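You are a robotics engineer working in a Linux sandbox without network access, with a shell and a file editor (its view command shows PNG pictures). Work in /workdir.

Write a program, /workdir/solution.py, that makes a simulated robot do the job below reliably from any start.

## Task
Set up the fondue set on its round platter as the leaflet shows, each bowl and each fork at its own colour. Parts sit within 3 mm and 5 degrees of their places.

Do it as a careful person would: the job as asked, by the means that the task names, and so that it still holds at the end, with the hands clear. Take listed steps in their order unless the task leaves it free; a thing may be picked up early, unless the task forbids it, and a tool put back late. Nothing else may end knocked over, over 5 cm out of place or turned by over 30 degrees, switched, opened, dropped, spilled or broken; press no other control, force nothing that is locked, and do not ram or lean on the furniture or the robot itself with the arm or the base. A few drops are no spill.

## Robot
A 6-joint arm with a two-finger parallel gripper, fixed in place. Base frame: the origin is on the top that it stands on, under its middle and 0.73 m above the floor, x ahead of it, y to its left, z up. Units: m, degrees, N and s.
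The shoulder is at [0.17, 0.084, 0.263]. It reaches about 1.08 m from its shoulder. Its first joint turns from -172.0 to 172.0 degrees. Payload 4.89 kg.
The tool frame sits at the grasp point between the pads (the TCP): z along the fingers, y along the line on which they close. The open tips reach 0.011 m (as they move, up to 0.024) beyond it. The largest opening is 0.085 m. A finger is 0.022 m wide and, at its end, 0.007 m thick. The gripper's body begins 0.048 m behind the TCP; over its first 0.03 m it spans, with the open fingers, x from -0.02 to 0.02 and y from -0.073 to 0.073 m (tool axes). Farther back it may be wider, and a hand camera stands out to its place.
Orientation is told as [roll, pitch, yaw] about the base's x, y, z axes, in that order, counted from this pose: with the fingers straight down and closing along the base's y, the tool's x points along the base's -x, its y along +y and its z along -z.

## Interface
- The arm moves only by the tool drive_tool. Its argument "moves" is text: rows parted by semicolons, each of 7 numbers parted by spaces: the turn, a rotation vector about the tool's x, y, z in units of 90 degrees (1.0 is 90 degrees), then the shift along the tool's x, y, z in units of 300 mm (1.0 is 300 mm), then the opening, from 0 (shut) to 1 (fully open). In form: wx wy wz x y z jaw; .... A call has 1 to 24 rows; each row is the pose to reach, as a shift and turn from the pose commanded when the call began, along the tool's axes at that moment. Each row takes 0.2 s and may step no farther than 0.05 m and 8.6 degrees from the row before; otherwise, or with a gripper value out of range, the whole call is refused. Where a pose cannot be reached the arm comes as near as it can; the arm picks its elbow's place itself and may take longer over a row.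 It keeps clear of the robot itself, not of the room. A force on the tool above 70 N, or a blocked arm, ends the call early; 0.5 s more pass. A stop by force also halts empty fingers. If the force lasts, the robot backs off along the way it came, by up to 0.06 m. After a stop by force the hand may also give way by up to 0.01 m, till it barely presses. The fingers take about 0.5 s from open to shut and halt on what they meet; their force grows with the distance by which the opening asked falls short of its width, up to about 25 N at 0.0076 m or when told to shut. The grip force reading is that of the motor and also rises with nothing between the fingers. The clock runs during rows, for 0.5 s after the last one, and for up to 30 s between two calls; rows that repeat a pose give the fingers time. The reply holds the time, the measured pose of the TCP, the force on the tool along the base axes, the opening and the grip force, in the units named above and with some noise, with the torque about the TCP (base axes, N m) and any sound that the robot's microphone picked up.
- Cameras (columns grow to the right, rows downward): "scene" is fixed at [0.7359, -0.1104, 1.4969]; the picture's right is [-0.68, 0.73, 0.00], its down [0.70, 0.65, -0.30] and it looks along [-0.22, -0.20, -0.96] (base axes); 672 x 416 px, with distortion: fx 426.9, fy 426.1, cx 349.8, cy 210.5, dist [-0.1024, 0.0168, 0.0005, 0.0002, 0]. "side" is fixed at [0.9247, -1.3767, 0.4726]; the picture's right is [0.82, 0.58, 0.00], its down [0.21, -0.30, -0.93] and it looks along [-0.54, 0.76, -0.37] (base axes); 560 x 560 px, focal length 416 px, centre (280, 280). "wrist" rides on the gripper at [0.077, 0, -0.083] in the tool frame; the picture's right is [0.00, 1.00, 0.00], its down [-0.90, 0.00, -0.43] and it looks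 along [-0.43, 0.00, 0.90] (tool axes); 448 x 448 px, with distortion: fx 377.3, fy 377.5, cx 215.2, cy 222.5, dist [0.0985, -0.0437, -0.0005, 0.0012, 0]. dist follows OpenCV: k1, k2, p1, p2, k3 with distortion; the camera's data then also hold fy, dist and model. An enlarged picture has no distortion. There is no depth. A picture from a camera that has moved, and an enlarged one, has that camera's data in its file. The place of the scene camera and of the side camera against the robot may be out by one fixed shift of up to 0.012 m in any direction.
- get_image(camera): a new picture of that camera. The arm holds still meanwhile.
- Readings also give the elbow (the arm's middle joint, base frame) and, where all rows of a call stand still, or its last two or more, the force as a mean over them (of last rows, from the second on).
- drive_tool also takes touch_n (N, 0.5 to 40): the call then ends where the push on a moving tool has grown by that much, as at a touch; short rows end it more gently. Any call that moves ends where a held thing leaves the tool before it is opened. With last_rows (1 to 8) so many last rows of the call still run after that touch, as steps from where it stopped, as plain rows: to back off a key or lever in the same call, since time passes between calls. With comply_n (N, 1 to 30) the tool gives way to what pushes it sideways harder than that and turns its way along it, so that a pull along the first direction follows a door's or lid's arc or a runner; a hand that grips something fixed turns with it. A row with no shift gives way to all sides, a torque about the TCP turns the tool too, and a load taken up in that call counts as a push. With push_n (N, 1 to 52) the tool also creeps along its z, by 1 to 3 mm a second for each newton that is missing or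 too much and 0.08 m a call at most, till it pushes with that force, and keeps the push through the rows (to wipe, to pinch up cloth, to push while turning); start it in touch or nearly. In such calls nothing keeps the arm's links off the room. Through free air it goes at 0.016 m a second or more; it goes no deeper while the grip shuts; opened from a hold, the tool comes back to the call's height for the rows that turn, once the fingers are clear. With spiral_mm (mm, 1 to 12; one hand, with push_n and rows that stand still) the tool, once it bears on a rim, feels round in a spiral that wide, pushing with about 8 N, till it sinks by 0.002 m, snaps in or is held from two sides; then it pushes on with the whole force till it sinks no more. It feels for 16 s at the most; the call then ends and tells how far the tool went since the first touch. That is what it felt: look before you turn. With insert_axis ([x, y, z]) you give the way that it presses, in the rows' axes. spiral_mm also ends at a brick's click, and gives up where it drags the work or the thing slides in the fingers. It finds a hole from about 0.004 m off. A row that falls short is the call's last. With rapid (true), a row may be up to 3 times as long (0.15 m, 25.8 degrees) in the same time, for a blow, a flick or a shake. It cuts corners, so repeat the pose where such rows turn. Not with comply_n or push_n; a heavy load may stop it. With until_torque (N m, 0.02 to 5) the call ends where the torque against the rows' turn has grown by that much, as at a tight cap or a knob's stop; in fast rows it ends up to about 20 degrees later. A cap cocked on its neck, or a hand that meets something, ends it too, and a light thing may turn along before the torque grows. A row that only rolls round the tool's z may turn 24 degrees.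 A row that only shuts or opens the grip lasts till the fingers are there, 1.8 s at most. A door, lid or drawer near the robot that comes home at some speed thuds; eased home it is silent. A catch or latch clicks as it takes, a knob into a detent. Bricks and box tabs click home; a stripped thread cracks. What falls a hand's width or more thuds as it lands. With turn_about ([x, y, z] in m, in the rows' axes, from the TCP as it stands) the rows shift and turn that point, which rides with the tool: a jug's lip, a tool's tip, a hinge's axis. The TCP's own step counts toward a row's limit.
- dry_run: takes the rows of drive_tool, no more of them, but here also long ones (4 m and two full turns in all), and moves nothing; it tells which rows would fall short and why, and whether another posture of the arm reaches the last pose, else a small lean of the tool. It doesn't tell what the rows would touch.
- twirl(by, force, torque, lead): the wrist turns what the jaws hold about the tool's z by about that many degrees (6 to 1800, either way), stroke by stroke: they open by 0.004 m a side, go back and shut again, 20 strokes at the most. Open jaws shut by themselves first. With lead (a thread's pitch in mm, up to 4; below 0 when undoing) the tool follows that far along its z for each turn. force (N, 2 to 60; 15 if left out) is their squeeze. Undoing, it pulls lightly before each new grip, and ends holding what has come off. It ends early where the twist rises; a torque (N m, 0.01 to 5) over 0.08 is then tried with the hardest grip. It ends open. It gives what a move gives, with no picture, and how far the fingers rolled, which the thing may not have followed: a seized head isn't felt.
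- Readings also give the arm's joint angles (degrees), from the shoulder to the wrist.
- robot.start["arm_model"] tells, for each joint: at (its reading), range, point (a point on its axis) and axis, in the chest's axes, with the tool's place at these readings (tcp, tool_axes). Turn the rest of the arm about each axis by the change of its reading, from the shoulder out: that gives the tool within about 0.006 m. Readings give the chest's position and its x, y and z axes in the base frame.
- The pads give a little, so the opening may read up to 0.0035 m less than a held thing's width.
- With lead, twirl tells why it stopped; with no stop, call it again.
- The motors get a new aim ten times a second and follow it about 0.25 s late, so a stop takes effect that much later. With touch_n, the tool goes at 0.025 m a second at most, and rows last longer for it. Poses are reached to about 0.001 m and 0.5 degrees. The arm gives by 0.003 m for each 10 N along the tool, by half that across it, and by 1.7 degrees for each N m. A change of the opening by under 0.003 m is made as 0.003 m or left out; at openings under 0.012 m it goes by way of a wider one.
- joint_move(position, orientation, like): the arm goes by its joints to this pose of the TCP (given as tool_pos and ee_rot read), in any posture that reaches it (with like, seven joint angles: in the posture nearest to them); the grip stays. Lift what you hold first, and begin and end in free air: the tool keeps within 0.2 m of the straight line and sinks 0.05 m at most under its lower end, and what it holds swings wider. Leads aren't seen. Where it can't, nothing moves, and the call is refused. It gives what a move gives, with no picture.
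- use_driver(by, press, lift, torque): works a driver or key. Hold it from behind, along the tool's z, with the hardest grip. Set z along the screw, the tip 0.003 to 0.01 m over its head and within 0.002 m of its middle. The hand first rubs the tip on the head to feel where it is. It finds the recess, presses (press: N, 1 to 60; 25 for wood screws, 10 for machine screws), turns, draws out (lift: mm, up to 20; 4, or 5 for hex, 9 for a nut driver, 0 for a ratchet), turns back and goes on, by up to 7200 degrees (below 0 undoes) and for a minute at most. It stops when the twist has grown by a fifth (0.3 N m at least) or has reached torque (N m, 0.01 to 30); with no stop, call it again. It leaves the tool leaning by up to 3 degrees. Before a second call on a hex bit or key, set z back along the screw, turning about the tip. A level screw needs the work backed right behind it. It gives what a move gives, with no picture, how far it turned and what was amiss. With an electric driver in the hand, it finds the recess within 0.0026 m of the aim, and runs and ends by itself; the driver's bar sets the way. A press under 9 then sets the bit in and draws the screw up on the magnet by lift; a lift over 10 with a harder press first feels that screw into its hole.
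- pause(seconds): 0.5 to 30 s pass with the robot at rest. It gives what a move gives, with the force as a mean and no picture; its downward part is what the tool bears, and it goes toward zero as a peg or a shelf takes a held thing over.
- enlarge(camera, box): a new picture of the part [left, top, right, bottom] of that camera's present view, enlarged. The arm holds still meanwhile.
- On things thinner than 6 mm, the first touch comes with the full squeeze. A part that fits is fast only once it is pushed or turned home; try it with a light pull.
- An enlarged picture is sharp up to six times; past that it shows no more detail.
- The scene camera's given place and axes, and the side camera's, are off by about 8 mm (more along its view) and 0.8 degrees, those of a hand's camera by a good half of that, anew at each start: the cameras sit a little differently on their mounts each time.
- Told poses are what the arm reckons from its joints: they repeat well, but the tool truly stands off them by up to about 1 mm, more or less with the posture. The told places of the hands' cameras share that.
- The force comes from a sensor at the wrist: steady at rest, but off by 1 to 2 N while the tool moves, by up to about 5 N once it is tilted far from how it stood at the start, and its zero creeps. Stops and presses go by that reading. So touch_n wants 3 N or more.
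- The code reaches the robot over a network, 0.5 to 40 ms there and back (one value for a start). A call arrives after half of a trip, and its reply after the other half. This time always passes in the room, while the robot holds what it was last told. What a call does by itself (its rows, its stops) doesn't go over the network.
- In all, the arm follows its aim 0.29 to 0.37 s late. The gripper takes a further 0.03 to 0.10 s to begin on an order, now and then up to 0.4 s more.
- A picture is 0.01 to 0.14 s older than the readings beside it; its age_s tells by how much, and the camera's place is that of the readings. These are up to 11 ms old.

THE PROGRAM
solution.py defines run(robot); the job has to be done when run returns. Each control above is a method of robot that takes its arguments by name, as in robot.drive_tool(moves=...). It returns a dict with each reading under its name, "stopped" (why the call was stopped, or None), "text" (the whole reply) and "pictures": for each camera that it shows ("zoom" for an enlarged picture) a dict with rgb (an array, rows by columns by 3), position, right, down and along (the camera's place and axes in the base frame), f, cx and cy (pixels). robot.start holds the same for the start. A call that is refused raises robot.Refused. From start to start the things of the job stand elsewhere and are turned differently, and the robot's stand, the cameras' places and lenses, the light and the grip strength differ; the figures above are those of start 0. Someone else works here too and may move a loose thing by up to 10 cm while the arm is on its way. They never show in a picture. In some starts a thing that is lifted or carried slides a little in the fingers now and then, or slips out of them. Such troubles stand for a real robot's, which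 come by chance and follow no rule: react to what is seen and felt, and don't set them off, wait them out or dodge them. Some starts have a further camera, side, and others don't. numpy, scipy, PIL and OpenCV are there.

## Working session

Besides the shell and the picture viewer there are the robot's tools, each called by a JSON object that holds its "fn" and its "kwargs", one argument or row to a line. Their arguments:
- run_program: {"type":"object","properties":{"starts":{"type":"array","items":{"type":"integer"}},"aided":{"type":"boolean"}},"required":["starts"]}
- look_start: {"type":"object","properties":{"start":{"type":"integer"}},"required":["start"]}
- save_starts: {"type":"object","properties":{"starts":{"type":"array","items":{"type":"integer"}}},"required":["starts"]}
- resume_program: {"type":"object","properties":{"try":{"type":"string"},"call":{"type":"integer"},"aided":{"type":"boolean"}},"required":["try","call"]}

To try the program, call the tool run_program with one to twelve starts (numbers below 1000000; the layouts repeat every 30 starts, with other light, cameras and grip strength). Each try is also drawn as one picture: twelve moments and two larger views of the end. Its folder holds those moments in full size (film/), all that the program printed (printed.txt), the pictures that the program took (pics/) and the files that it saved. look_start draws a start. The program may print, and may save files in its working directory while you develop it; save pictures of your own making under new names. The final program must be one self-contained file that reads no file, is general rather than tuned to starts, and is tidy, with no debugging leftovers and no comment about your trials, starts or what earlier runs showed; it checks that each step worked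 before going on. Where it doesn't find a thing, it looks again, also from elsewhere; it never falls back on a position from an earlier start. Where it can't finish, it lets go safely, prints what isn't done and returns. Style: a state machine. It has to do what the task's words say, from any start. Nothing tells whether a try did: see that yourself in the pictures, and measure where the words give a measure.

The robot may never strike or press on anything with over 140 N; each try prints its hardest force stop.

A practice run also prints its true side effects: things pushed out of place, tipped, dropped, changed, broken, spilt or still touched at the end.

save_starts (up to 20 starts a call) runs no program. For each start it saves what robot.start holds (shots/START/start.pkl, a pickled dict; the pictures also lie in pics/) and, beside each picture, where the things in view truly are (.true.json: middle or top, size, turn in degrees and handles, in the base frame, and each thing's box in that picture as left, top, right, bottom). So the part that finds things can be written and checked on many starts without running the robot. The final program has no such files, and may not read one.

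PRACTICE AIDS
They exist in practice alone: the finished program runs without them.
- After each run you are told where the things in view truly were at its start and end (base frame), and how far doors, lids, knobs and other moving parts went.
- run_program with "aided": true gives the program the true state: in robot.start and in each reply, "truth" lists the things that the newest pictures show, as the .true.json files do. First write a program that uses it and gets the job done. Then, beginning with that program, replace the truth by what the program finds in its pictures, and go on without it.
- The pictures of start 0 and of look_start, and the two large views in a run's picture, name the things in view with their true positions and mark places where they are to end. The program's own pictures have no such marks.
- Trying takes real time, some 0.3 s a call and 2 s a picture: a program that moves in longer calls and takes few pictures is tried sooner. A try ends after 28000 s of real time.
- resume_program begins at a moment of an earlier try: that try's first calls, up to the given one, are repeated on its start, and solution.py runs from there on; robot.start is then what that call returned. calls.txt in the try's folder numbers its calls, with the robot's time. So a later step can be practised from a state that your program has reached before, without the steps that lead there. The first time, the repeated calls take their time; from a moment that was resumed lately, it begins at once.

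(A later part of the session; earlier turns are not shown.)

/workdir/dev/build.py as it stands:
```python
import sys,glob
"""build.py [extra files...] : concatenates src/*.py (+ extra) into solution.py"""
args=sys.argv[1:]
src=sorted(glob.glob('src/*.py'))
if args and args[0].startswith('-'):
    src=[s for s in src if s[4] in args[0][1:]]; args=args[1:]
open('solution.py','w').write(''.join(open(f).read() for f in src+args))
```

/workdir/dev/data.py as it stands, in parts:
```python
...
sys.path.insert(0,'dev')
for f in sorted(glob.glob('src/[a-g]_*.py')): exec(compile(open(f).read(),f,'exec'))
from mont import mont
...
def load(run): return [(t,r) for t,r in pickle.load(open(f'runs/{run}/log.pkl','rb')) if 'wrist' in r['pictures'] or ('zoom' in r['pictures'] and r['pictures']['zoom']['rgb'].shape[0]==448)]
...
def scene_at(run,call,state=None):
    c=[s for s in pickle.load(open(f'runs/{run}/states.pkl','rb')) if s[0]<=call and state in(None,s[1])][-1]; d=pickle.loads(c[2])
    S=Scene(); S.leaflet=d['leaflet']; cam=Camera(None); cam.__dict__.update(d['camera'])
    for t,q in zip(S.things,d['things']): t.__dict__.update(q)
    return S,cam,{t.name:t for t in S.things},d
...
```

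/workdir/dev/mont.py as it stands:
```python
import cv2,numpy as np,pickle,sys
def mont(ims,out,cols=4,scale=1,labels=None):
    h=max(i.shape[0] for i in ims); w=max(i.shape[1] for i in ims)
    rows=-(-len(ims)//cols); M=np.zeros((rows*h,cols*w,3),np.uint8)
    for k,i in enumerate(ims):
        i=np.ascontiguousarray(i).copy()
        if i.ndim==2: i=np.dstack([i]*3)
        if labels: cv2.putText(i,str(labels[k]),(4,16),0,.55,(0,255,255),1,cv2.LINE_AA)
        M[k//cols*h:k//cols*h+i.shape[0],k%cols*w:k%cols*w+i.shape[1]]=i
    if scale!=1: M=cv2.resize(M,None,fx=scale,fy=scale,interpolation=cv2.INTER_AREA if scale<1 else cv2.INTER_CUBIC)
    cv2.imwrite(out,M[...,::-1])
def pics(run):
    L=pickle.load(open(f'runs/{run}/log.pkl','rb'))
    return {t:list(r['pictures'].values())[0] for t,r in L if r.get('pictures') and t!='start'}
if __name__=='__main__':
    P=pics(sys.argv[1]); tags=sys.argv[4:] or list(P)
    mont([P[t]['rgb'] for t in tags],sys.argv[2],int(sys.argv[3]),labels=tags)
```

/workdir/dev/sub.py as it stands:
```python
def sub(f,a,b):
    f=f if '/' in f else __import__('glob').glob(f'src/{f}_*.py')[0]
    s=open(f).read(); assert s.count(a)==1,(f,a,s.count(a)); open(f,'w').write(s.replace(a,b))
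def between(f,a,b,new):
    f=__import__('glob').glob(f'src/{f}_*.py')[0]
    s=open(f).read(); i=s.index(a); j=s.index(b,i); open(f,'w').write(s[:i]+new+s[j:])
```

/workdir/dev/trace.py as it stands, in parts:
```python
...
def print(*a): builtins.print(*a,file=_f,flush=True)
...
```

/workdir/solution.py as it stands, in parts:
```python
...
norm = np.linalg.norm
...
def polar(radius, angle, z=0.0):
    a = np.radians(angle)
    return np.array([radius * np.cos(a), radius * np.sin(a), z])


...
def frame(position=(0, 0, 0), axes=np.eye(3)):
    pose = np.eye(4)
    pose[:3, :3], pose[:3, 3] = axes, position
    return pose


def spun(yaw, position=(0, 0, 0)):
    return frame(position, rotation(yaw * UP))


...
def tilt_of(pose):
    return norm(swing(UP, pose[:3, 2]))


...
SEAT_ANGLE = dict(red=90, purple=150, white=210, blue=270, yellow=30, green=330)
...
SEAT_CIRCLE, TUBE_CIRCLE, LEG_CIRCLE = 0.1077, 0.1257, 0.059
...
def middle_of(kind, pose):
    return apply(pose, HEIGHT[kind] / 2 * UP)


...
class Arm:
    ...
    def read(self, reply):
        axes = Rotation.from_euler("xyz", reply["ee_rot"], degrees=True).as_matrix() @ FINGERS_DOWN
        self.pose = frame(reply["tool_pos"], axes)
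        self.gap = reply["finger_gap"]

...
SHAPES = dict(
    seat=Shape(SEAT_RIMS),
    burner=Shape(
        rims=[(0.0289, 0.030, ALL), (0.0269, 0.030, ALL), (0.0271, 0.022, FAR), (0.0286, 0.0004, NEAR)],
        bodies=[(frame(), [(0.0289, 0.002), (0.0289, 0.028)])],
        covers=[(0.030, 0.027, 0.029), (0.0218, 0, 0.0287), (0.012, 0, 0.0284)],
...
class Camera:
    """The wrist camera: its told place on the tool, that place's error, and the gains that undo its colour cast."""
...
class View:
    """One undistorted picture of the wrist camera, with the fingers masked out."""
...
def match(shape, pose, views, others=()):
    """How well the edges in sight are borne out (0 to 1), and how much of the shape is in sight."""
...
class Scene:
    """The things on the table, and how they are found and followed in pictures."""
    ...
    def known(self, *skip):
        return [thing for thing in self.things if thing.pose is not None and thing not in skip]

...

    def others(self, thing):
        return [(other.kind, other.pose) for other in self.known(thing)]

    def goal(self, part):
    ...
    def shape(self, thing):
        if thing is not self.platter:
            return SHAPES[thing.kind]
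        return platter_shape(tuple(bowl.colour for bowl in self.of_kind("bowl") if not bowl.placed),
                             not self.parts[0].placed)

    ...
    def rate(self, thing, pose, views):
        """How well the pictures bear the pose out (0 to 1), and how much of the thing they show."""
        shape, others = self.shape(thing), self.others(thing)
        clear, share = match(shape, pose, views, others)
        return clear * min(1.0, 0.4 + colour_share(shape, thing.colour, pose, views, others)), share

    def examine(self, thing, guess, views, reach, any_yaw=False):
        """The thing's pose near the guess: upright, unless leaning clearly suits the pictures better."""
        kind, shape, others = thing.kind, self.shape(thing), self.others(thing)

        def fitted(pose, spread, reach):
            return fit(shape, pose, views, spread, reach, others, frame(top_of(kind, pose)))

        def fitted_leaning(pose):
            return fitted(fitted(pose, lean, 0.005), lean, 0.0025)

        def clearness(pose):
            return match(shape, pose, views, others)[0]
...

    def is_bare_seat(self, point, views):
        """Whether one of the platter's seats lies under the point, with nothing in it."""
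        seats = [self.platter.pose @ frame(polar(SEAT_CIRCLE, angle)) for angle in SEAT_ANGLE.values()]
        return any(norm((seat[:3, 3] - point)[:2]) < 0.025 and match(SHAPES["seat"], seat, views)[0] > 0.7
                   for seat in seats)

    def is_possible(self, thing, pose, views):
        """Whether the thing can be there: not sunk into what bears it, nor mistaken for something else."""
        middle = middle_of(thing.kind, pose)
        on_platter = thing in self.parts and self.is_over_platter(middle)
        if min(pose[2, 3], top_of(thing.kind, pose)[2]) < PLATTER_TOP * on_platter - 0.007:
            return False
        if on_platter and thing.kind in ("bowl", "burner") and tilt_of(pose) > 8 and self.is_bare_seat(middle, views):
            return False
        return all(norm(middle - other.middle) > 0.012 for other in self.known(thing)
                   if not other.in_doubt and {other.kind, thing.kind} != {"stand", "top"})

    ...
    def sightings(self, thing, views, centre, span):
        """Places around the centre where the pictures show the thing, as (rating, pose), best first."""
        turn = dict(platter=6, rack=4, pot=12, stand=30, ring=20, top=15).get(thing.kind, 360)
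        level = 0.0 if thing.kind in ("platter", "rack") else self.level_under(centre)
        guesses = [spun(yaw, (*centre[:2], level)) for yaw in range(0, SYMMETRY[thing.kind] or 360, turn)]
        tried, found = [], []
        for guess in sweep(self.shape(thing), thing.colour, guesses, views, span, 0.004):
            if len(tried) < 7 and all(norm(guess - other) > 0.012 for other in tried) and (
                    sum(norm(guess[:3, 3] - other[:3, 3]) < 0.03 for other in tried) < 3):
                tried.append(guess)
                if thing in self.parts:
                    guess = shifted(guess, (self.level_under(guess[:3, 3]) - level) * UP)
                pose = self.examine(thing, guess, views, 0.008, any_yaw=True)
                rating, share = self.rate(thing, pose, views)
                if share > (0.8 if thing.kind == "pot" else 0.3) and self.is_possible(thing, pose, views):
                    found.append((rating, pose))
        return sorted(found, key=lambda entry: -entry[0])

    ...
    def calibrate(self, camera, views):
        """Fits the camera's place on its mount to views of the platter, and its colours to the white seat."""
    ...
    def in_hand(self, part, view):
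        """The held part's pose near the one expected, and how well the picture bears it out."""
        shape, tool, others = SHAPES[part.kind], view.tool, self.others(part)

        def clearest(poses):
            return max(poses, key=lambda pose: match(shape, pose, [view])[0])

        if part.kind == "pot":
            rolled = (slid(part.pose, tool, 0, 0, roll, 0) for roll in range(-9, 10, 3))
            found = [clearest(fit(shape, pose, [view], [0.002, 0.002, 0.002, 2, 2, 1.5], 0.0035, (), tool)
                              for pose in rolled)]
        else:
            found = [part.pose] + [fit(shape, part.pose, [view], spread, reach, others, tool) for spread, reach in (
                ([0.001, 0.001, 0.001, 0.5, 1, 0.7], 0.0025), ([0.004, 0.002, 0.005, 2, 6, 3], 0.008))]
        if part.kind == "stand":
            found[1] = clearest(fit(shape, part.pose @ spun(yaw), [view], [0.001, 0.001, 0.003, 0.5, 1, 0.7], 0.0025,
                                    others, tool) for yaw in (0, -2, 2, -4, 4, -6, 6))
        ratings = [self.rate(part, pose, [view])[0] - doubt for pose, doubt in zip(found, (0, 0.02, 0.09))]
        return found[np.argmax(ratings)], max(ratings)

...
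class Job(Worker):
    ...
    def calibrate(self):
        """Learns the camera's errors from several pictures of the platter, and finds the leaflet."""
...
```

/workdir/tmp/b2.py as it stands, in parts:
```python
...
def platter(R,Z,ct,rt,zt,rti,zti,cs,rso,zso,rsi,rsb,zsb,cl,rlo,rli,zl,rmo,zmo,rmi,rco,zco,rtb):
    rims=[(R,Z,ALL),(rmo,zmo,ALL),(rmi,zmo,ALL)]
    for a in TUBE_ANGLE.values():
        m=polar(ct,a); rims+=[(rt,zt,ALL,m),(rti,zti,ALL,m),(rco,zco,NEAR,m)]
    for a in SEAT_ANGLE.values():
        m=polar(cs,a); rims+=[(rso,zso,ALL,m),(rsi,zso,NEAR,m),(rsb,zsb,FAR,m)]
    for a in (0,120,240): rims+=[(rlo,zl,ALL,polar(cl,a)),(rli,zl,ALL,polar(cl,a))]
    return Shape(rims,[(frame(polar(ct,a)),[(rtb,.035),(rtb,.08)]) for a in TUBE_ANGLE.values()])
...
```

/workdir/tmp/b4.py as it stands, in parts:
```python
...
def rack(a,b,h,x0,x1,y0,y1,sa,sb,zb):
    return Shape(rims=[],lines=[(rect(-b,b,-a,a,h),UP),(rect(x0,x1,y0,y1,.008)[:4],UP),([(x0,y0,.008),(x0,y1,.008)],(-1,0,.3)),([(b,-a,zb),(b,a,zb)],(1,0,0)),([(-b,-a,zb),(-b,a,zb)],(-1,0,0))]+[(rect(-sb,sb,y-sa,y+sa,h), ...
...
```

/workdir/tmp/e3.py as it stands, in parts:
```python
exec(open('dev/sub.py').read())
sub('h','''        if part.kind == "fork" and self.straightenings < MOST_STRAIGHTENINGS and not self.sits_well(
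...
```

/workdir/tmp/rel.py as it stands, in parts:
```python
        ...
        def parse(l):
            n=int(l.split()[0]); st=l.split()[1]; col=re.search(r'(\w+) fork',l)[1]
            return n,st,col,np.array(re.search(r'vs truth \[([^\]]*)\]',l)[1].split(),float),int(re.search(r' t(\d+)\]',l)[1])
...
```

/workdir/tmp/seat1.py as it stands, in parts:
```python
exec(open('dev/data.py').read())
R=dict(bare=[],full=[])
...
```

```bash
cd /workdir && python3 - <<'E'
exec(open('dev/sub.py').read())
between('g','    def is_bare_seat(','    def is_possible(','''    def is_bare_seat(self, thing, pose, views):
        """Whether what looks like the thing is rather one of the platter's seats, with nothing in it."""
        seats = [self.platter.pose @ frame(polar(SEAT_CIRCLE, angle)) for angle in SEAT_ANGLE.values()]
        needed = max(0.65, match(SHAPES[thing.kind], pose, views, self.others(thing))[0] - 0.08)
        return any(norm((seat[:3, 3] - middle_of(thing.kind, pose))[:2]) < 0.025
                   and match(SHAPES["seat"], seat, views)[0] > needed for seat in seats)

''')
sub('g','''thing.kind in ("bowl", "burner") and tilt_of(pose) > 8 and self.is_bare_seat(middle, views):''','''thing.kind in ("bowl", "burner") and self.is_bare_seat(thing, pose, views):''')
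sub('g','''        tried, found = [], []
''','''        least_share, tried, found = dict(pot=0.8, bowl=0.6, burner=0.6).get(thing.kind, 0.3), [], []
''')
sub('g','if share > (0.8 if thing.kind == "pot" else 0.3) and','if share > least_share and')
E
python3 dev/build.py && python3 -c "import ast;ast.parse(open('solution.py').read())" && awk 'length>120' solution.py
cat > tmp/d191.py <<'E'
exec(open('dev/data.py').read())
import json
P='runs/041_start191/pics/'
def pic(n):
    d=json.load(open(f'{P}{n:03d}_wrist.json')); d['rgb']=cv2.imread(f'{P}{n:03d}_wrist.png')[...,::-1].copy(); return d
_,c0,_,_=scene_at('038_start158',50); cam=Camera(c0.mount)
W=lambda *ns:[View(pic(n),.085,cam) for n in ns]
S=Scene(); N={t.name:t for t in S.things}
S.platter.pose=spun(90,(.323,-.473,0)); S.platter.in_doubt=False; S.rack.pose=spun(0,(.297,-.15,0)); S.calibrate(cam,W(11,13,16,18,21,25)); print(cam.error,cam.balance)
b,y=N['blue bowl'],N['yellow bowl']; y.pose=spun(0,(.496,-.373,0))
for vs,c in (((156,158),(.56,-.22,0)),((156,158),(.53,-.28,0)),((160,162),(.5,-.3,0)),((165,167),(.5,-.35,0)),((190,192),(.323,-.473,0)),((263,266),(.323,-.473,0))):
    V=W(*vs); print(vs,'blue',[(round(r,2),p[:3,3].round(3)) for r,p in S.sightings(b,V,np.array(c),.2)][:2],'yellow',[(round(r,2),p[:3,3].round(3)) for r,p in S.sightings(y,V,np.array(c),.27)][:2])
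E
python3 tmp/d191.py; sed 's#src/\[a-g\]#tmp/src_041/[a-g]#' dev/data.py > tmp/data_old.py; echo OLD; sed 's#dev/data.py#tmp/data_old.py#' tmp/d191.py > tmp/d191o.py; python3 tmp/d191o.py
```

```text
[-0.   -0.    0.01 -0.   -0.   -0.01] [0.94 0.99 1.08]
(156, 158) blue [(np.float64(0.38), array([ 0.49, -0.11,  0.01])), (np.float64(0.36), array([ 0.4 , -0.19,  0.01]))] yellow [(np.float64(0.45), array([ 0.49, -0.36,  0.  ])), (np.float64(0.38), array([ 0.49, -0.11,  0.01]))]
(156, 158) blue [(np.float64(0.38), array([ 0.49, -0.11,  0.01])), (np.float64(0.07), array([ 0.63, -0.09,  0.  ]))] yellow [(np.float64(0.38), array([ 0.49, -0.11,  0.01])), (np.float64(0.11), array([ 0.65, -0.04,  0.  ]))]
(160, 162) blue [(np.float64(0.78), array([ 0.49, -0.37,  0.  ])), (np.float64(0.13), array([ 0.68, -0.33,  0.  ]))] yellow [(np.float64(0.86), array([ 0.49, -0.37,  0.  ])), (np.float64(0.86), array([ 0.49, -0.37,  0.  ]))]
(165, 167) blue [(np.float64(0.8), array([ 0.49, -0.37,  0.  ])), (np.float64(0.24), array([ 0.4 , -0.18,  0.01]))] yellow [(np.float64(0.89), array([ 0.49, -0.37,  0.  ])), (np.float64(0.39), array([ 0.33, -0.47,  0.02]))]
(190, 192) blue [(np.float64(0.64), array([ 0.49, -0.37,  0.  ])), (np.float64(0.24), array([ 0.32, -0.47,  0.02]))] yellow [(np.float64(0.69), array([ 0.49, -0.37,  0.  ])), (np.float64(0.34), array([ 0.32, -0.47,  0.02]))]
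(263, 266) blue [(np.float64(0.63), array([ 0.49, -0.37,  0.  ])), (np.float64(0.34), array([ 0.38, -0.56,  0.02]))] yellow [(np.float64(0.68), array([ 0.49, -0.37,  0.  ])), (np.float64(0.34), array([ 0.38, -0.56,  0.02]))]
OLD
[-0.   -0.    0.01 -0.   -0.   -0.01] [0.94 0.99 1.08]
(156, 158) blue [(np.float64(0.74), array([ 0.49, -0.37,  0.  ])), (np.float64(0.38), array([ 0.49, -0.11,  0.01]))] yellow [(np.float64(0.78), array([ 0.5 , -0.37,  0.  ])), (np.float64(0.78), array([ 0.49, -0.37,  0.  ]))]
(156, 158) blue [(np.float64(0.74), array([ 0.49, -0.37,  0.  ])), (np.float64(0.38), array([ 0.49, -0.11,  0.01]))] yellow [(np.float64(0.78), array([ 0.49, -0.37,  0.  ])), (np.float64(0.78), array([ 0.49, -0.37,  0.  ]))]
(160, 162) blue [(np.float64(0.78), array([ 0.49, -0.37,  0.  ])), (np.float64(0.39), array([ 0.43, -0.46,  0.02]))] yellow [(np.float64(0.86), array([ 0.49, -0.37,  0.  ])), (np.float64(0.86), array([ 0.49, -0.37,  0.  ]))]
(165, 167) blue [(np.float64(0.8), array([ 0.49, -0.37,  0.  ])), (np.float64(0.52), array([ 0.43, -0.47,  0.02]))] yellow [(np.float64(0.89), array([ 0.49, -0.37,  0.  ])), (np.float64(0.39), array([ 0.33, -0.47,  0.02]))]
(190, 192) blue [(np.float64(0.64), array([ 0.49, -0.37,  0.  ])), (np.float64(0.57), array([ 0.42, -0.47,  0.02]))] yellow [(np.float64(0.69), array([ 0.49, -0.37,  0.  ])), (np.float64(0.61), array([ 0.27, -0.38,  0.02]))]
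(263, 266) blue [(np.float64(0.63), array([ 0.49, -0.37,  0.  ])), (np.float64(0.57), array([ 0.42, -0.47,  0.02]))] yellow [(np.float64(0.68), array([ 0.49, -0.37,  0.  ])), (np.float64(0.6), array([ 0.27, -0.38,  0.02]))]
```

```bash
cd /workdir && python3 - <<'E'
exec(open('dev/sub.py').read())
sub('g','''    def others(self, thing):
        return [(other.kind, other.pose) for other in self.known(thing)]
''','''    def others(self, thing, pose):
        """What may hide the thing at that pose: not something in doubt that was last seen in the same place."""
        return [(other.kind, other.pose) for other in self.known(thing)
                if not other.in_doubt or norm(other.middle - middle_of(thing.kind, pose)) > 0.04]
''')
sub('g','shape, others = self.shape(thing), self.others(thing)\n','shape, others = self.shape(thing), self.others(thing, pose)\n')
sub('g','thing.kind, self.shape(thing), self.others(thing)\n','thing.kind, self.shape(thing), self.others(thing, guess)\n')
sub('g','pose, views, self.others(thing))[0] - 0.08','pose, views, self.others(thing, pose))[0] - 0.08')
sub('g','view.tool, self.others(part)','view.tool, self.others(part, part.pose)')
E
grep -n "others(" src/*.py; python3 tmp/d191.py; python3 dev/build.py; awk 'length>120' solution.py
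```

```text
src/g_scene.py:66:    def others(self, thing, pose):
src/g_scene.py:112:        shape, others = self.shape(thing), self.others(thing, pose)
src/g_scene.py:118:        kind, shape, others = thing.kind, self.shape(thing), self.others(thing, guess)
src/g_scene.py:169:        needed = max(0.65, match(SHAPES[thing.kind], pose, views, self.others(thing, pose))[0] - 0.08)
src/g_scene.py:282:        shape, tool, others = SHAPES[part.kind], view.tool, self.others(part, part.pose)
[-0.   -0.    0.01 -0.   -0.   -0.01] [0.94 0.99 1.08]
(156, 158) blue [(np.float64(0.38), array([ 0.49, -0.11,  0.01])), (np.float64(0.36), array([ 0.4 , -0.19,  0.01]))] yellow [(np.float64(0.45), array([ 0.49, -0.36,  0.  ])), (np.float64(0.38), array([ 0.49, -0.11,  0.01]))]
(156, 158) blue [(np.float64(0.38), array([ 0.49, -0.11,  0.01])), (np.float64(0.07), array([ 0.63, -0.09,  0.  ]))] yellow [(np.float64(0.38), array([ 0.49, -0.11,  0.01])), (np.float64(0.11), array([ 0.65, -0.04,  0.  ]))]
(160, 162) blue [(np.float64(0.37), array([ 0.49, -0.37,  0.  ])), (np.float64(0.13), array([ 0.68, -0.33,  0.  ]))] yellow [(np.float64(0.86), array([ 0.49, -0.37,  0.  ])), (np.float64(0.86), array([ 0.49, -0.37,  0.  ]))]
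(165, 167) blue [(np.float64(0.38), array([ 0.49, -0.37,  0.  ])), (np.float64(0.24), array([ 0.4 , -0.18,  0.01]))] yellow [(np.float64(0.89), array([ 0.49, -0.37,  0.  ])), (np.float64(0.39), array([ 0.33, -0.47,  0.02]))]
(190, 192) blue [(np.float64(0.3), array([ 0.49, -0.37,  0.  ])), (np.float64(0.24), array([ 0.32, -0.47,  0.02]))] yellow [(np.float64(0.69), array([ 0.49, -0.37,  0.  ])), (np.float64(0.34), array([ 0.32, -0.47,  0.02]))]
(263, 266) blue [(np.float64(0.34), array([ 0.38, -0.56,  0.02])), (np.float64(0.29), array([ 0.49, -0.37,  0.  ]))] yellow [(np.float64(0.68), array([ 0.49, -0.37,  0.  ])), (np.float64(0.34), array([ 0.38, -0.56,  0.02]))]
```

```bash
cd /workdir && cp -r src tmp/src_042 && cp solution.py tmp/solution_042.py; grep -c "trace\|pickle" solution.py
```

```text
2
```

{"fn": "run_program", "kwargs": {
  "starts": [191,193,194,195,196,197,198,199,200,201,202,203]
}}

```text
start 191: the program ran to its end; ended at 1081 s after 668 calls; force stops 0; side effects: none; picture: runs/042_start191/film.png
truly, at the start (base frame, m): fondue platter middle [0.323, -0.473, 0.041], turned 90.0 degrees; spirit burner middle [0.434, -0.213, 0.023], turned -90.0 degrees; burner top middle [0.357, -0.264, 0.02], turned 90.0 degrees; iron pot stand middle [0.431, -0.759, 0.052], turned 83.0 degrees; fondue pot middle [0.234, -0.846, 0.051], turned -106.0 degrees; splash ring middle [0.471, -0.923, 0.022], turned -16.0 degrees; red sauce bowl middle [0.357, -0.112, 0.026], turned 90.0 degrees; red fondue fork middle [0.25, -0.17, 0.123], turned 90.0 degrees; yellow sauce bowl middle [0.529, -0.172, 0.018], turned -103.0 degrees; yellow fondue fork middle [0.25, -0.05, 0.123], turned 90.0 degrees; green sauce bowl middle [0.313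, -0.029, 0.026], turned -159.0 degrees; green fondue fork middle [0.25, -0.25, 0.123], turned 90.0 degrees; blue sauce bowl middle [0.445, -0.036, 0.026], turned 90.0 degrees; blue fondue fork middle [0.25, -0.09, 0.123], turned 90.0 degrees; white sauce bowl middle [0.445, -0.112, 0.026], turned 90.0 degrees; white fondue fork middle [0.25, -0.13, 0.123], turned 90.0 degrees
truly, at the end (base frame, m): fondue platter middle [0.323, -0.473, 0.041], turned 90.0 degrees; spirit burner middle [0.324, -0.473, 0.037], turned -91.0 degrees; burner top middle [0.324, -0.473, 0.057], turned 90.0 degrees; iron pot stand middle [0.323, -0.473, 0.066], turned 91.0 degrees; fondue pot middle [0.347, -0.431, 0.145], turned 61.0 degrees; splash ring middle [0.323, -0.473, 0.195], turned 30.0 degrees; red sauce bowl middle [0.216, -0.473, 0.04], turned 45.0 degrees; red fondue fork middle [0.217, -0.41, 0.137], turned 95.0 degrees; yellow sauce bowl middle [0.27, -0.38, 0.04], turned -118.0 degrees; yellow fondue fork middle [0.325, -0.347, 0.137], turned 85.0 degrees; green sauce bowl middle [0.377, -0.38, 0.04], turned -175.0 degrees; green fondue fork middle [0.433, -0.408, 0.137], turned 90.0 degrees; blue sauce bowl middle [0.431, -0.473, 0.04], turned 90.0 degrees; blue fondue fork middle [0.434, -0.536, 0.137], turned 90.0 degrees; white sauce bowl middle [0.377, -0.567, 0.04], turned 120.0 degrees; white fondue fork middle [0.326, -0.599, 0.137], turned 87.0 degrees
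The fondue set is set up.

start 193: the program ran to its end; ended at 948 s after 581 calls; force stops 0; side effects: none; picture: runs/042_start193/film.png
truly, at the start (base frame, m): fondue platter middle [0.299, -0.477, 0.041], turned 87.0 degrees; spirit burner middle [0.443, -0.263, 0.023], turned 90.0 degrees; burner top middle [0.528, -0.232, 0.012], turned 118.0 degrees; iron pot stand middle [0.503, -0.724, 0.05], turned -9.0 degrees; fondue pot middle [0.224, -0.868, 0.051], turned -78.0 degrees; splash ring middle [0.409, -0.906, 0.022], turned 171.0 degrees; red sauce bowl middle [0.355, -0.111, 0.026], turned 90.0 degrees; red fondue fork middle [0.247, -0.17, 0.123], turned 90.0 degrees; yellow sauce bowl middle [0.443, -0.187, 0.026], turned 90.0 degrees; yellow fondue fork middle [0.247, -0.05, 0.123], turned 90.0 degrees; green sauce bowl middle [0.327, -0.023, 0.026], turned -35.0 degrees; green fondue fork middle [0.247, -0.25, 0.123], turned 90.0 degrees; blue sauce bowl middle [0.443, -0.035, 0.026], turned 90.0 degrees; blue fondue fork middle [0.247, -0.09, 0.123], turned 90.0 degrees; white sauce bowl middle [0.443, -0.111, 0.026], turned 90.0 degrees; white fondue fork middle [0.247, -0.13, 0.123], turned 90.0 degrees
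truly, at the end (base frame, m): fondue platter middle [0.299, -0.477, 0.041], turned 87.0 degrees; spirit burner middle [0.299, -0.477, 0.037], turned 117.0 degrees; burner top middle [0.299, -0.477, 0.057], turned 132.0 degrees; iron pot stand middle [0.299, -0.477, 0.066], turned -33.0 degrees; fondue pot middle [0.325, -0.438, 0.145], turned 56.0 degrees; splash ring middle [0.299, -0.477, 0.195], turned -153.0 degrees; red sauce bowl middle [0.191, -0.471, 0.04], turned 27.0 degrees; red fondue fork middle [0.19, -0.408, 0.137], turned 87.0 degrees; yellow sauce bowl middle [0.25, -0.382, 0.04], turned 12.0 degrees; yellow fondue fork middle [0.308, -0.351, 0.137], turned 82.0 degrees; green sauce bowl middle [0.358, -0.386, 0.04], turned -53.0 degrees; green fondue fork middle [0.414, -0.42, 0.137], turned 88.0 degrees; blue sauce bowl middle [0.407, -0.482, 0.04], turned 87.0 degrees; blue fondue fork middle [0.407, -0.546, 0.137], turned 92.0 degrees; white sauce bowl middle [0.348, -0.572, 0.04], turned 88.0 degrees; white fondue fork middle [0.295, -0.603, 0.137], turned 88.0 degrees
The fondue set is set up.

start 194: the program ran to its end; ended at 1204 s after 757 calls; force stops 0; side effects: none; picture: runs/042_start194/film.png
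truly, at the start (base frame, m): fondue platter middle [0.312, -0.49, 0.041], turned 89.0 degrees; spirit burner middle [0.47, -0.255, 0.023], turned 38.0 degrees; burner top middle [0.337, -0.266, 0.02], turned -171.0 degrees; iron pot stand middle [0.425, -0.735, 0.052], turned 90.0 degrees; fondue pot middle [0.21, -0.878, 0.051], turned 115.0 degrees; splash ring middle [0.463, -0.92, 0.022], turned -86.0 degrees; red sauce bowl middle [0.345, -0.102, 0.026], turned -29.0 degrees; red fondue fork middle [0.25, -0.17, 0.123], turned 90.0 degrees; yellow sauce bowl middle [0.538, -0.161, 0.018], turned 97.0 degrees; yellow fondue fork middle [0.25, -0.05, 0.123], turned 90.0 degrees; green sauce bowl middle [0.342, -0.018, 0.026], turned -85.0 degrees; green fondue fork middle [0.25, -0.25, 0.123], turned 90.0 degrees; blue sauce bowl middle [0.445, -0.036, 0.026], turned 90.0 degrees; blue fondue fork middle [0.25, -0.09, 0.123], turned 90.0 degrees; white sauce bowl middle [0.445, -0.112, 0.026], turned 90.0 degrees; white fondue fork middle [0.25, -0.13, 0.123], turned 90.0 degrees
truly, at the end (base frame, m): fondue platter middle [0.312, -0.49, 0.041], turned 89.0 degrees; spirit burner middle [0.312, -0.49, 0.037], turned 37.0 degrees; burner top middle [0.312, -0.49, 0.057], turned 179.0 degrees; iron pot stand middle [0.312, -0.49, 0.066], turned 89.0 degrees; fondue pot middle [0.336, -0.448, 0.145], turned 60.0 degrees; splash ring middle [0.312, -0.489, 0.195], turned -92.0 degrees; red sauce bowl middle [0.205, -0.488, 0.04], turned -105.0 degrees; red fondue fork middle [0.205, -0.425, 0.137], turned 91.0 degrees; yellow sauce bowl middle [0.259, -0.395, 0.04], turned 66.0 degrees; yellow fondue fork middle [0.316, -0.364, 0.137], turned 91.0 degrees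; green sauce bowl middle [0.368, -0.398, 0.04], turned -131.0 degrees; green fondue fork middle [0.419, -0.428, 0.137], turned 89.0 degrees; blue sauce bowl middle [0.42, -0.492, 0.04], turned 89.0 degrees; blue fondue fork middle [0.423, -0.554, 0.137], turned 87.0 degrees; white sauce bowl middle [0.365, -0.584, 0.04], turned 134.0 degrees; white fondue fork middle [0.313, -0.615, 0.137], turned 91.0 degrees
The fondue set is set up.

start 195: the program ran to its end; ended at 1166 s after 708 calls; force stops 0; side effects: none; picture: runs/042_start195/film.png
truly, at the start (base frame, m): fondue platter middle [0.288, -0.479, 0.041], turned 91.0 degrees; spirit burner middle [0.439, -0.258, 0.023], turned 92.0 degrees; burner top middle [0.351, -0.261, 0.02], turned 92.0 degrees; iron pot stand middle [0.42, -0.729, 0.052], turned 88.0 degrees; fondue pot middle [0.207, -0.805, 0.051], turned 180.0 degrees; splash ring middle [0.429, -0.919, 0.022], turned -98.0 degrees; red sauce bowl middle [0.345, -0.109, 0.026], turned 92.0 degrees; red fondue fork middle [0.24, -0.172, 0.123], turned 92.0 degrees; yellow sauce bowl middle [0.436, -0.182, 0.026], turned 92.0 degrees; yellow fondue fork middle [0.236, -0.052, 0.123], turned 92.0 degrees; green sauce bowl middle [0.342, -0.033, 0.026], turned 92.0 degrees; green fondue fork middle [0.244, -0.252, 0.123], turned 92.0 degrees; blue sauce bowl middle [0.43, -0.03, 0.026], turned 92.0 degrees; blue fondue fork middle [0.237, -0.092, 0.123], turned 92.0 degrees; white sauce bowl middle [0.531, -0.125, 0.018], turned 86.0 degrees; white fondue fork middle [0.239, -0.132, 0.123], turned 92.0 degrees
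truly, at the end (base frame, m): fondue platter middle [0.288, -0.479, 0.041], turned 91.0 degrees; spirit burner middle [0.288, -0.479, 0.037], turned 93.0 degrees; burner top middle [0.288, -0.479, 0.057], turned 91.0 degrees; iron pot stand middle [0.288, -0.479, 0.066], turned 90.0 degrees; fondue pot middle [0.311, -0.438, 0.145], turned 60.0 degrees; splash ring middle [0.287, -0.479, 0.195], turned -149.0 degrees; red sauce bowl middle [0.181, -0.48, 0.04], turned 17.0 degrees; red fondue fork middle [0.175, -0.418, 0.137], turned 90.0 degrees; yellow sauce bowl middle [0.232, -0.386, 0.04], turned 3.0 degrees; yellow fondue fork middle [0.288, -0.353, 0.137], turned 92.0 degrees; green sauce bowl middle [0.34, -0.385, 0.04], turned 17.0 degrees; green fondue fork middle [0.399, -0.414, 0.137], turned 91.0 degrees; blue sauce bowl middle [0.396, -0.478, 0.04], turned 77.0 degrees; blue fondue fork middle [0.4, -0.54, 0.137], turned 91.0 degrees; white sauce bowl middle [0.343, -0.572, 0.04], turned 57.0 degrees; white fondue fork middle [0.292, -0.605, 0.137], turned 90.0 degrees
The fondue set is set up.

start 196: the program ran to its end; ended at 983 s after 622 calls; force stops 0; side effects: none; picture: runs/042_start196/film.png
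truly, at the start (base frame, m): fondue platter middle [0.301, -0.478, 0.041], turned 95.0 degrees; spirit burner middle [0.418, -0.26, 0.023], turned 84.0 degrees; burner top middle [0.537, -0.162, 0.012], turned -14.0 degrees; iron pot stand middle [0.439, -0.749, 0.052], turned 85.0 degrees; fondue pot middle [0.171, -0.89, 0.051], turned -156.0 degrees; splash ring middle [0.423, -0.909, 0.022], turned 85.0 degrees; red sauce bowl middle [0.369, -0.131, 0.026], turned -172.0 degrees; red fondue fork middle [0.247, -0.17, 0.123], turned 90.0 degrees; yellow sauce bowl middle [0.443, -0.187, 0.026], turned 90.0 degrees; yellow fondue fork middle [0.246, -0.05, 0.123], turned 90.0 degrees; green sauce bowl middle [0.374, -0.013, 0.026], turned -165.0 degrees; green fondue fork middle [0.247, -0.25, 0.123], turned 90.0 degrees; blue sauce bowl middle [0.456, -0.012, 0.026], turned -78.0 degrees; blue fondue fork middle [0.247, -0.09, 0.123], turned 90.0 degrees; white sauce bowl middle [0.443, -0.111, 0.026], turned 90.0 degrees; white fondue fork middle [0.247, -0.13, 0.123], turned 90.0 degrees
truly, at the end (base frame, m): fondue platter middle [0.301, -0.478, 0.041], turned 95.0 degrees; spirit burner middle [0.301, -0.479, 0.037], turned 88.0 degrees; burner top middle [0.301, -0.479, 0.057], turned 5.0 degrees; iron pot stand middle [0.301, -0.479, 0.066], turned 94.0 degrees; fondue pot middle [0.321, -0.436, 0.145], turned 65.0 degrees; splash ring middle [0.301, -0.479, 0.195], turned 95.0 degrees; red sauce bowl middle [0.193, -0.488, 0.04], turned 134.0 degrees; red fondue fork middle [0.189, -0.424, 0.137], turned 93.0 degrees; yellow sauce bowl middle [0.239, -0.39, 0.04], turned 49.0 degrees; yellow fondue fork middle [0.288, -0.353, 0.137], turned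 100.0 degrees; green sauce bowl middle [0.347, -0.381, 0.04], turned -160.0 degrees; green fondue fork middle [0.407, -0.407, 0.137], turned 100.0 degrees; blue sauce bowl middle [0.408, -0.471, 0.04], turned -89.0 degrees; blue fondue fork middle [0.417, -0.532, 0.137], turned 95.0 degrees; white sauce bowl middle [0.362, -0.567, 0.04], turned 110.0 degrees; white fondue fork middle [0.313, -0.604, 0.137], turned 94.0 degrees
APPROACH: the top is not where it was seen
The fondue set is set up.

start 197: the program ran to its end; ended at 900 s after 586 calls; force stops 0; side effects: none; picture: runs/042_start197/film.png
truly, at the start (base frame, m): fondue platter middle [0.313, -0.435, 0.041], turned 93.0 degrees; spirit burner middle [0.524, -0.171, 0.015], turned -12.0 degrees; burner top middle [0.357, -0.214, 0.02], turned 90.0 degrees; iron pot stand middle [0.432, -0.682, 0.052], turned 90.0 degrees; fondue pot middle [0.142, -0.74, 0.042], turned -174.0 degrees; splash ring middle [0.459, -0.879, 0.022], turned 131.0 degrees; red sauce bowl middle [0.357, -0.062, 0.026], turned 90.0 degrees; red fondue fork middle [0.25, -0.12, 0.123], turned 90.0 degrees; yellow sauce bowl middle [0.445, -0.138, 0.026], turned 90.0 degrees; yellow fondue fork middle [0.25, 0.0, 0.123], turned 90.0 degrees; green sauce bowl middle [0.395, 0.035, 0.026], turned 134.0 degrees; green fondue fork middle [0.25, -0.2, 0.123], turned 90.0 degrees; blue sauce bowl middle [0.519, 0.026, 0.018], turned -132.0 degrees; blue fondue fork middle [0.25, -0.04, 0.123], turned 90.0 degrees; white sauce bowl middle [0.445, -0.062, 0.026], turned 90.0 degrees; white fondue fork middle [0.25, -0.08, 0.123], turned 90.0 degrees
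truly, at the end (base frame, m): fondue platter middle [0.313, -0.435, 0.041], turned 93.0 degrees; spirit burner middle [0.313, -0.436, 0.037], turned 21.0 degrees; burner top middle [0.312, -0.436, 0.057], turned 92.0 degrees; iron pot stand middle [0.313, -0.435, 0.066], turned 92.0 degrees; fondue pot middle [0.335, -0.392, 0.145], turned 62.0 degrees; splash ring middle [0.312, -0.435, 0.195], turned 92.0 degrees; red sauce bowl middle [0.205, -0.44, 0.04], turned 48.0 degrees; red fondue fork middle [0.203, -0.377, 0.137], turned 93.0 degrees; yellow sauce bowl middle [0.255, -0.344, 0.04], turned 93.0 degrees; yellow fondue fork middle [0.305, -0.309, 0.137], turned 93.0 degrees; green sauce bowl middle [0.362, -0.339, 0.04], turned 137.0 degrees; green fondue fork middle [0.42, -0.367, 0.137], turned 92.0 degrees; blue sauce bowl middle [0.421, -0.43, 0.04], turned -128.0 degrees; blue fondue fork middle [0.422, -0.493, 0.137], turned 100.0 degrees; white sauce bowl middle [0.371, -0.525, 0.04], turned 78.0 degrees; white fondue fork middle [0.32, -0.561, 0.137], turned 85.0 degrees
LIFT: stopped in row 5: the held thing left the tool; the commanded pose is now the measured one
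STRAIGHTEN: there is no free way
The fondue set is set up.

start 198: the program ran to its end; ended at 951 s after 598 calls; force stops 0; side effects: none; picture: runs/042_start198/film.png
truly, at the start (base frame, m): fondue platter middle [0.29, -0.48, 0.041], turned 90.0 degrees; spirit burner middle [0.531, -0.245, 0.015], turned 105.0 degrees; burner top middle [0.357, -0.264, 0.02], turned 90.0 degrees; iron pot stand middle [0.432, -0.732, 0.052], turned 90.0 degrees; fondue pot middle [0.213, -0.874, 0.051], turned 105.0 degrees; splash ring middle [0.472, -0.917, 0.022], turned -111.0 degrees; red sauce bowl middle [0.357, -0.112, 0.026], turned 90.0 degrees; red fondue fork middle [0.25, -0.17, 0.123], turned 90.0 degrees; yellow sauce bowl middle [0.445, -0.188, 0.026], turned 90.0 degrees; yellow fondue fork middle [0.25, -0.05, 0.123], turned 90.0 degrees; green sauce bowl middle [0.324, -0.027, 0.026], turned -156.0 degrees; green fondue fork middle [0.25, -0.25, 0.123], turned 90.0 degrees; blue sauce bowl middle [0.445, -0.036, 0.026], turned 90.0 degrees; blue fondue fork middle [0.25, -0.09, 0.123], turned 90.0 degrees; white sauce bowl middle [0.523, -0.075, 0.018], turned -90.0 degrees; white fondue fork middle [0.25, -0.13, 0.123], turned 90.0 degrees
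truly, at the end (base frame, m): fondue platter middle [0.29, -0.48, 0.041], turned 90.0 degrees; spirit burner middle [0.291, -0.48, 0.037], turned 105.0 degrees; burner top middle [0.29, -0.48, 0.057], turned 90.0 degrees; iron pot stand middle [0.29, -0.48, 0.066], turned 90.0 degrees; fondue pot middle [0.314, -0.438, 0.145], turned 60.0 degrees; splash ring middle [0.289, -0.48, 0.195], turned -90.0 degrees; red sauce bowl middle [0.182, -0.481, 0.04], turned 30.0 degrees; red fondue fork middle [0.178, -0.417, 0.137], turned 89.0 degrees; yellow sauce bowl middle [0.235, -0.386, 0.04], turned 16.0 degrees; yellow fondue fork middle [0.292, -0.354, 0.137], turned 81.0 degrees; green sauce bowl middle [0.343, -0.386, 0.04], turned 171.0 degrees; green fondue fork middle [0.402, -0.417, 0.137], turned 90.0 degrees; blue sauce bowl middle [0.398, -0.48, 0.04], turned 76.0 degrees; blue fondue fork middle [0.402, -0.543, 0.137], turned 90.0 degrees; white sauce bowl middle [0.344, -0.573, 0.04], turned -119.0 degrees; white fondue fork middle [0.293, -0.606, 0.137], turned 90.0 degrees
The fondue set is set up.

start 199: the program ran to its end; ended at 974 s after 616 calls; force stops 0; side effects: none; picture: runs/042_start199/film.png
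truly, at the start (base frame, m): fondue platter middle [0.298, -0.476, 0.041], turned 91.0 degrees; spirit burner middle [0.536, -0.161, 0.015], turned -85.0 degrees; burner top middle [0.355, -0.263, 0.02], turned 90.0 degrees; iron pot stand middle [0.43, -0.74, 0.052], turned 95.0 degrees; fondue pot middle [0.262, -0.812, 0.051], turned 97.0 degrees; splash ring middle [0.504, -0.926, 0.021], turned 51.0 degrees; red sauce bowl middle [0.355, -0.111, 0.026], turned 90.0 degrees; red fondue fork middle [0.247, -0.17, 0.123], turned 90.0 degrees; yellow sauce bowl middle [0.443, -0.187, 0.026], turned 90.0 degrees; yellow fondue fork middle [0.247, -0.05, 0.123], turned 90.0 degrees; green sauce bowl middle [0.355, -0.035, 0.026], turned 90.0 degrees; green fondue fork middle [0.247, -0.25, 0.123], turned 90.0 degrees; blue sauce bowl middle [0.493, -0.022, 0.024], turned 108.0 degrees; blue fondue fork middle [0.247, -0.09, 0.123], turned 90.0 degrees; white sauce bowl middle [0.443, -0.111, 0.026], turned 90.0 degrees; white fondue fork middle [0.247, -0.13, 0.123], turned 90.0 degrees
truly, at the end (base frame, m): fondue platter middle [0.298, -0.476, 0.041], turned 91.0 degrees; spirit burner middle [0.298, -0.476, 0.037], turned -84.0 degrees; burner top middle [0.299, -0.476, 0.057], turned 92.0 degrees; iron pot stand middle [0.299, -0.476, 0.066], turned 91.0 degrees; fondue pot middle [0.322, -0.435, 0.145], turned 61.0 degrees; splash ring middle [0.299, -0.477, 0.195], turned 151.0 degrees; red sauce bowl middle [0.191, -0.479, 0.04], turned 31.0 degrees; red fondue fork middle [0.19, -0.416, 0.137], turned 93.0 degrees; yellow sauce bowl middle [0.241, -0.384, 0.04], turned 17.0 degrees; yellow fondue fork middle [0.298, -0.35, 0.137], turned 92.0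 degrees; green sauce bowl middle [0.35, -0.382, 0.04], turned 16.0 degrees; green fondue fork middle [0.409, -0.41, 0.137], turned 91.0 degrees; blue sauce bowl middle [0.406, -0.473, 0.04], turned 109.0 degrees; blue fondue fork middle [0.412, -0.536, 0.137], turned 91.0 degrees; white sauce bowl middle [0.355, -0.568, 0.04], turned 121.0 degrees; white fondue fork middle [0.304, -0.602, 0.137], turned 93.0 degrees
GRASP: the burner is not where it was seen
The fondue set is set up.

start 200: the program ran to its end; ended at 1048 s after 648 calls; force stops 0; side effects: none; picture: runs/042_start200/film.png
truly, at the start (base frame, m): fondue platter middle [0.247, -0.478, 0.041], turned 93.0 degrees; spirit burner middle [0.487, -0.183, 0.015], turned -172.0 degrees; burner top middle [0.307, -0.264, 0.02], turned 90.0 degrees; iron pot stand middle [0.431, -0.721, 0.049], turned -98.0 degrees; fondue pot middle [0.186, -0.868, 0.05], turned 177.0 degrees; splash ring middle [0.438, -0.932, 0.02], turned -72.0 degrees; red sauce bowl middle [0.32, -0.115, 0.026], turned 95.0 degrees; red fondue fork middle [0.2, -0.17, 0.123], turned 90.0 degrees; yellow sauce bowl middle [0.395, -0.188, 0.026], turned 90.0 degrees; yellow fondue fork middle [0.2, -0.05, 0.123], turned 90.0 degrees; green sauce bowl middle [0.307, -0.036, 0.026], turned 90.0 degrees; green fondue fork middle [0.2, -0.25, 0.123], turned 90.0 degrees; blue sauce bowl middle [0.429, -0.017, 0.026], turned -32.0 degrees; blue fondue fork middle [0.2, -0.09, 0.123], turned 90.0 degrees; white sauce bowl middle [0.395, -0.112, 0.026], turned 90.0 degrees; white fondue fork middle [0.2, -0.13, 0.123], turned 90.0 degrees
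truly, at the end (base frame, m): fondue platter middle [0.247, -0.478, 0.041], turned 93.0 degrees; spirit burner middle [0.247, -0.478, 0.037], turned -169.0 degrees; burner top middle [0.247, -0.478, 0.057], turned 93.0 degrees; iron pot stand middle [0.246, -0.478, 0.066], turned -147.0 degrees; fondue pot middle [0.268, -0.436, 0.145], turned 62.0 degrees; splash ring middle [0.246, -0.477, 0.195], turned -147.0 degrees; red sauce bowl middle [0.139, -0.485, 0.04], turned 39.0 degrees; red fondue fork middle [0.137, -0.421, 0.137], turned 94.0 degrees; yellow sauce bowl middle [0.187, -0.388, 0.04], turned 18.0 degrees; yellow fondue fork middle [0.241, -0.352, 0.137], turned 85.0 degrees; green sauce bowl middle [0.296, -0.382, 0.04], turned 18.0 degrees; green fondue fork middle [0.355, -0.409, 0.137], turned 93.0 degrees; blue sauce bowl middle [0.355, -0.473, 0.04], turned -29.0 degrees; blue fondue fork middle [0.361, -0.534, 0.137], turned 93.0 degrees; white sauce bowl middle [0.306, -0.568, 0.04], turned 123.0 degrees; white fondue fork middle [0.256, -0.603, 0.137], turned 94.0 degrees
The fondue set is set up.

start 201: the program ran to its end; ended at 948 s after 627 calls; force stops 0; side effects: none; picture: runs/042_start201/film.png
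truly, at the start (base frame, m): fondue platter middle [0.296, -0.48, 0.041], turned 90.0 degrees; spirit burner middle [0.548, -0.256, 0.015], turned 71.0 degrees; burner top middle [0.357, -0.264, 0.02], turned 90.0 degrees; iron pot stand middle [0.478, -0.736, 0.05], turned -112.0 degrees; fondue pot middle [0.254, -0.806, 0.051], turned -89.0 degrees; splash ring middle [0.404, -0.929, 0.022], turned 89.0 degrees; red sauce bowl middle [0.412, -0.108, 0.026], turned -179.0 degrees; red fondue fork middle [0.25, -0.17, 0.123], turned 90.0 degrees; yellow sauce bowl middle [0.445, -0.188, 0.026], turned 90.0 degrees; yellow fondue fork middle [0.25, -0.05, 0.123], turned 90.0 degrees; green sauce bowl middle [0.357, -0.036, 0.026], turned 90.0 degrees; green fondue fork middle [0.25, -0.25, 0.123], turned 90.0 degrees; blue sauce bowl middle [0.445, -0.036, 0.026], turned 90.0 degrees; blue fondue fork middle [0.25, -0.09, 0.123], turned 90.0 degrees; white sauce bowl middle [0.546, -0.126, 0.018], turned 66.0 degrees; white fondue fork middle [0.25, -0.13, 0.123], turned 90.0 degrees
truly, at the end (base frame, m): fondue platter middle [0.296, -0.48, 0.041], turned 90.0 degrees; spirit burner middle [0.296, -0.481, 0.037], turned 71.0 degrees; burner top middle [0.296, -0.48, 0.057], turned 91.0 degrees; iron pot stand middle [0.296, -0.481, 0.066], turned -150.0 degrees; fondue pot middle [0.32, -0.44, 0.145], turned 59.0 degrees; splash ring middle [0.296, -0.481, 0.195], turned 91.0 degrees; red sauce bowl middle [0.189, -0.481, 0.04], turned 137.0 degrees; red fondue fork middle [0.189, -0.418, 0.137], turned 91.0 degrees; yellow sauce bowl middle [0.242, -0.387, 0.04], turned 16.0 degrees; yellow fondue fork middle [0.298, -0.355, 0.137], turned 92.0 degrees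; green sauce bowl middle [0.35, -0.387, 0.04], turned 106.0 degrees; green fondue fork middle [0.403, -0.418, 0.137], turned 93.0 degrees; blue sauce bowl middle [0.405, -0.48, 0.04], turned 120.0 degrees; blue fondue fork middle [0.408, -0.543, 0.137], turned 92.0 degrees; white sauce bowl middle [0.351, -0.574, 0.04], turned 33.0 degrees; white fondue fork middle [0.294, -0.607, 0.137], turned 97.0 degrees
LIFT: stopped in row 5: the held thing left the tool; the commanded pose is now the measured one
GRASP: the white bowl is not where it was seen
The fondue set is set up.

start 202: the program ran to its end; ended at 1237 s after 757 calls; force stops 0; side effects: none; picture: runs/042_start202/film.png
truly, at the start (base frame, m): fondue platter middle [0.291, -0.472, 0.041], turned 89.0 degrees; spirit burner middle [0.445, -0.264, 0.023], turned 90.0 degrees; burner top middle [0.357, -0.264, 0.02], turned 90.0 degrees; iron pot stand middle [0.491, -0.732, 0.05], turned -6.0 degrees; fondue pot middle [0.171, -0.857, 0.051], turned -116.0 degrees; splash ring middle [0.458, -0.926, 0.022], turned 62.0 degrees; red sauce bowl middle [0.357, -0.112, 0.026], turned 90.0 degrees; red fondue fork middle [0.25, -0.17, 0.123], turned 90.0 degrees; yellow sauce bowl middle [0.445, -0.188, 0.026], turned 90.0 degrees; yellow fondue fork middle [0.25, -0.05, 0.123], turned 90.0 degrees; green sauce bowl middle [0.322, -0.027, 0.026], turned 40.0 degrees; green fondue fork middle [0.25, -0.25, 0.123], turned 90.0 degrees; blue sauce bowl middle [0.443, -0.018, 0.026], turned 167.0 degrees; blue fondue fork middle [0.25, -0.09, 0.123], turned 90.0 degrees; white sauce bowl middle [0.543, -0.172, 0.018], turned -52.0 degrees; white fondue fork middle [0.25,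 -0.13, 0.123], turned 90.0 degrees
truly, at the end (base frame, m): fondue platter middle [0.291, -0.472, 0.041], turned 89.0 degrees; spirit burner middle [0.291, -0.472, 0.037], turned 89.0 degrees; burner top middle [0.291, -0.471, 0.057], turned 89.0 degrees; iron pot stand middle [0.291, -0.472, 0.066], turned -31.0 degrees; fondue pot middle [0.314, -0.431, 0.145], turned 59.0 degrees; splash ring middle [0.29, -0.472, 0.195], turned 89.0 degrees; red sauce bowl middle [0.183, -0.47, 0.04], turned -16.0 degrees; red fondue fork middle [0.18, -0.407, 0.137], turned 89.0 degrees; yellow sauce bowl middle [0.239, -0.377, 0.04], turned 15.0 degrees; yellow fondue fork middle [0.295, -0.346, 0.137], turned 89.0 degrees; green sauce bowl middle [0.346, -0.379, 0.04], turned 24.0 degrees; green fondue fork middle [0.403, -0.41, 0.137], turned 88.0 degrees; blue sauce bowl middle [0.399, -0.474, 0.04], turned 153.0 degrees; blue fondue fork middle [0.401, -0.536, 0.137], turned 89.0 degrees; white sauce bowl middle [0.343, -0.566, 0.04], turned -83.0 degrees; white fondue fork middle [0.286, -0.598, 0.137], turned 82.0 degrees
LIFT: stopped in row 6: the held thing left the tool; the commanded pose is now the measured one
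The fondue set is set up.

start 203: the program ran to its end; ended at 1087 s after 682 calls; force stops 0; side effects: none; picture: runs/042_start203/film.png
truly, at the start (base frame, m): fondue platter middle [0.321, -0.468, 0.041], turned 89.0 degrees; spirit burner middle [0.469, -0.238, 0.023], turned 90.0 degrees; burner top middle [0.355, -0.263, 0.02], turned 90.0 degrees; iron pot stand middle [0.479, -0.738, 0.05], turned -94.0 degrees; fondue pot middle [0.278, -0.816, 0.051], turned 94.0 degrees; splash ring middle [0.443, -0.907, 0.022], turned 94.0 degrees; red sauce bowl middle [0.355, -0.111, 0.026], turned 90.0 degrees; red fondue fork middle [0.247, -0.17, 0.123], turned 90.0 degrees; yellow sauce bowl middle [0.431, -0.149, 0.026], turned 170.0 degrees; yellow fondue fork middle [0.247, -0.05, 0.123], turned 90.0 degrees; green sauce bowl middle [0.355, -0.035, 0.026], turned 90.0 degrees; green fondue fork middle [0.247, -0.25, 0.123], turned 90.0 degrees; blue sauce bowl middle [0.443, -0.035, 0.026], turned 90.0 degrees; blue fondue fork middle [0.247, -0.09, 0.123], turned 90.0 degrees; white sauce bowl middle [0.526, -0.123, 0.018], turned 121.0 degrees; white fondue fork middle [0.247, -0.13, 0.123], turned 90.0 degrees
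truly, at the end (base frame, m): fondue platter middle [0.321, -0.468, 0.041], turned 89.0 degrees; spirit burner middle [0.321, -0.469, 0.037], turned 87.0 degrees; burner top middle [0.32, -0.469, 0.057], turned 89.0 degrees; iron pot stand middle [0.321, -0.468, 0.066], turned -152.0 degrees; fondue pot middle [0.346, -0.428, 0.145], turned 59.0 degrees; splash ring middle [0.321, -0.468, 0.195], turned 89.0 degrees; red sauce bowl middle [0.213, -0.467, 0.04], turned 28.0 degrees; red fondue fork middle [0.216, -0.403, 0.137], turned 89.0 degrees; yellow sauce bowl middle [0.268, -0.375, 0.04], turned 65.0 degrees; yellow fondue fork middle [0.326, -0.342, 0.137], turned 96.0 degrees; green sauce bowl middle [0.377, -0.376, 0.04], turned 13.0 degrees; green fondue fork middle [0.434, -0.408, 0.137], turned 89.0 degrees; blue sauce bowl middle [0.429, -0.47, 0.04], turned 73.0 degrees; blue fondue fork middle [0.431, -0.533, 0.137], turned 89.0 degrees; white sauce bowl middle [0.372, -0.563, 0.04], turned 118.0 degrees; white fondue fork middle [0.32, -0.594, 0.137], turned 89.0 degrees
CARRY: stopped in row 5: the held thing left the tool; the commanded pose is now the measured one
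CARRY: stopped in row 5: the held thing left the tool; the commanded pose is now the measured one
APPROACH: there is no room to take hold of the blue fork
The fondue set is set up.
```

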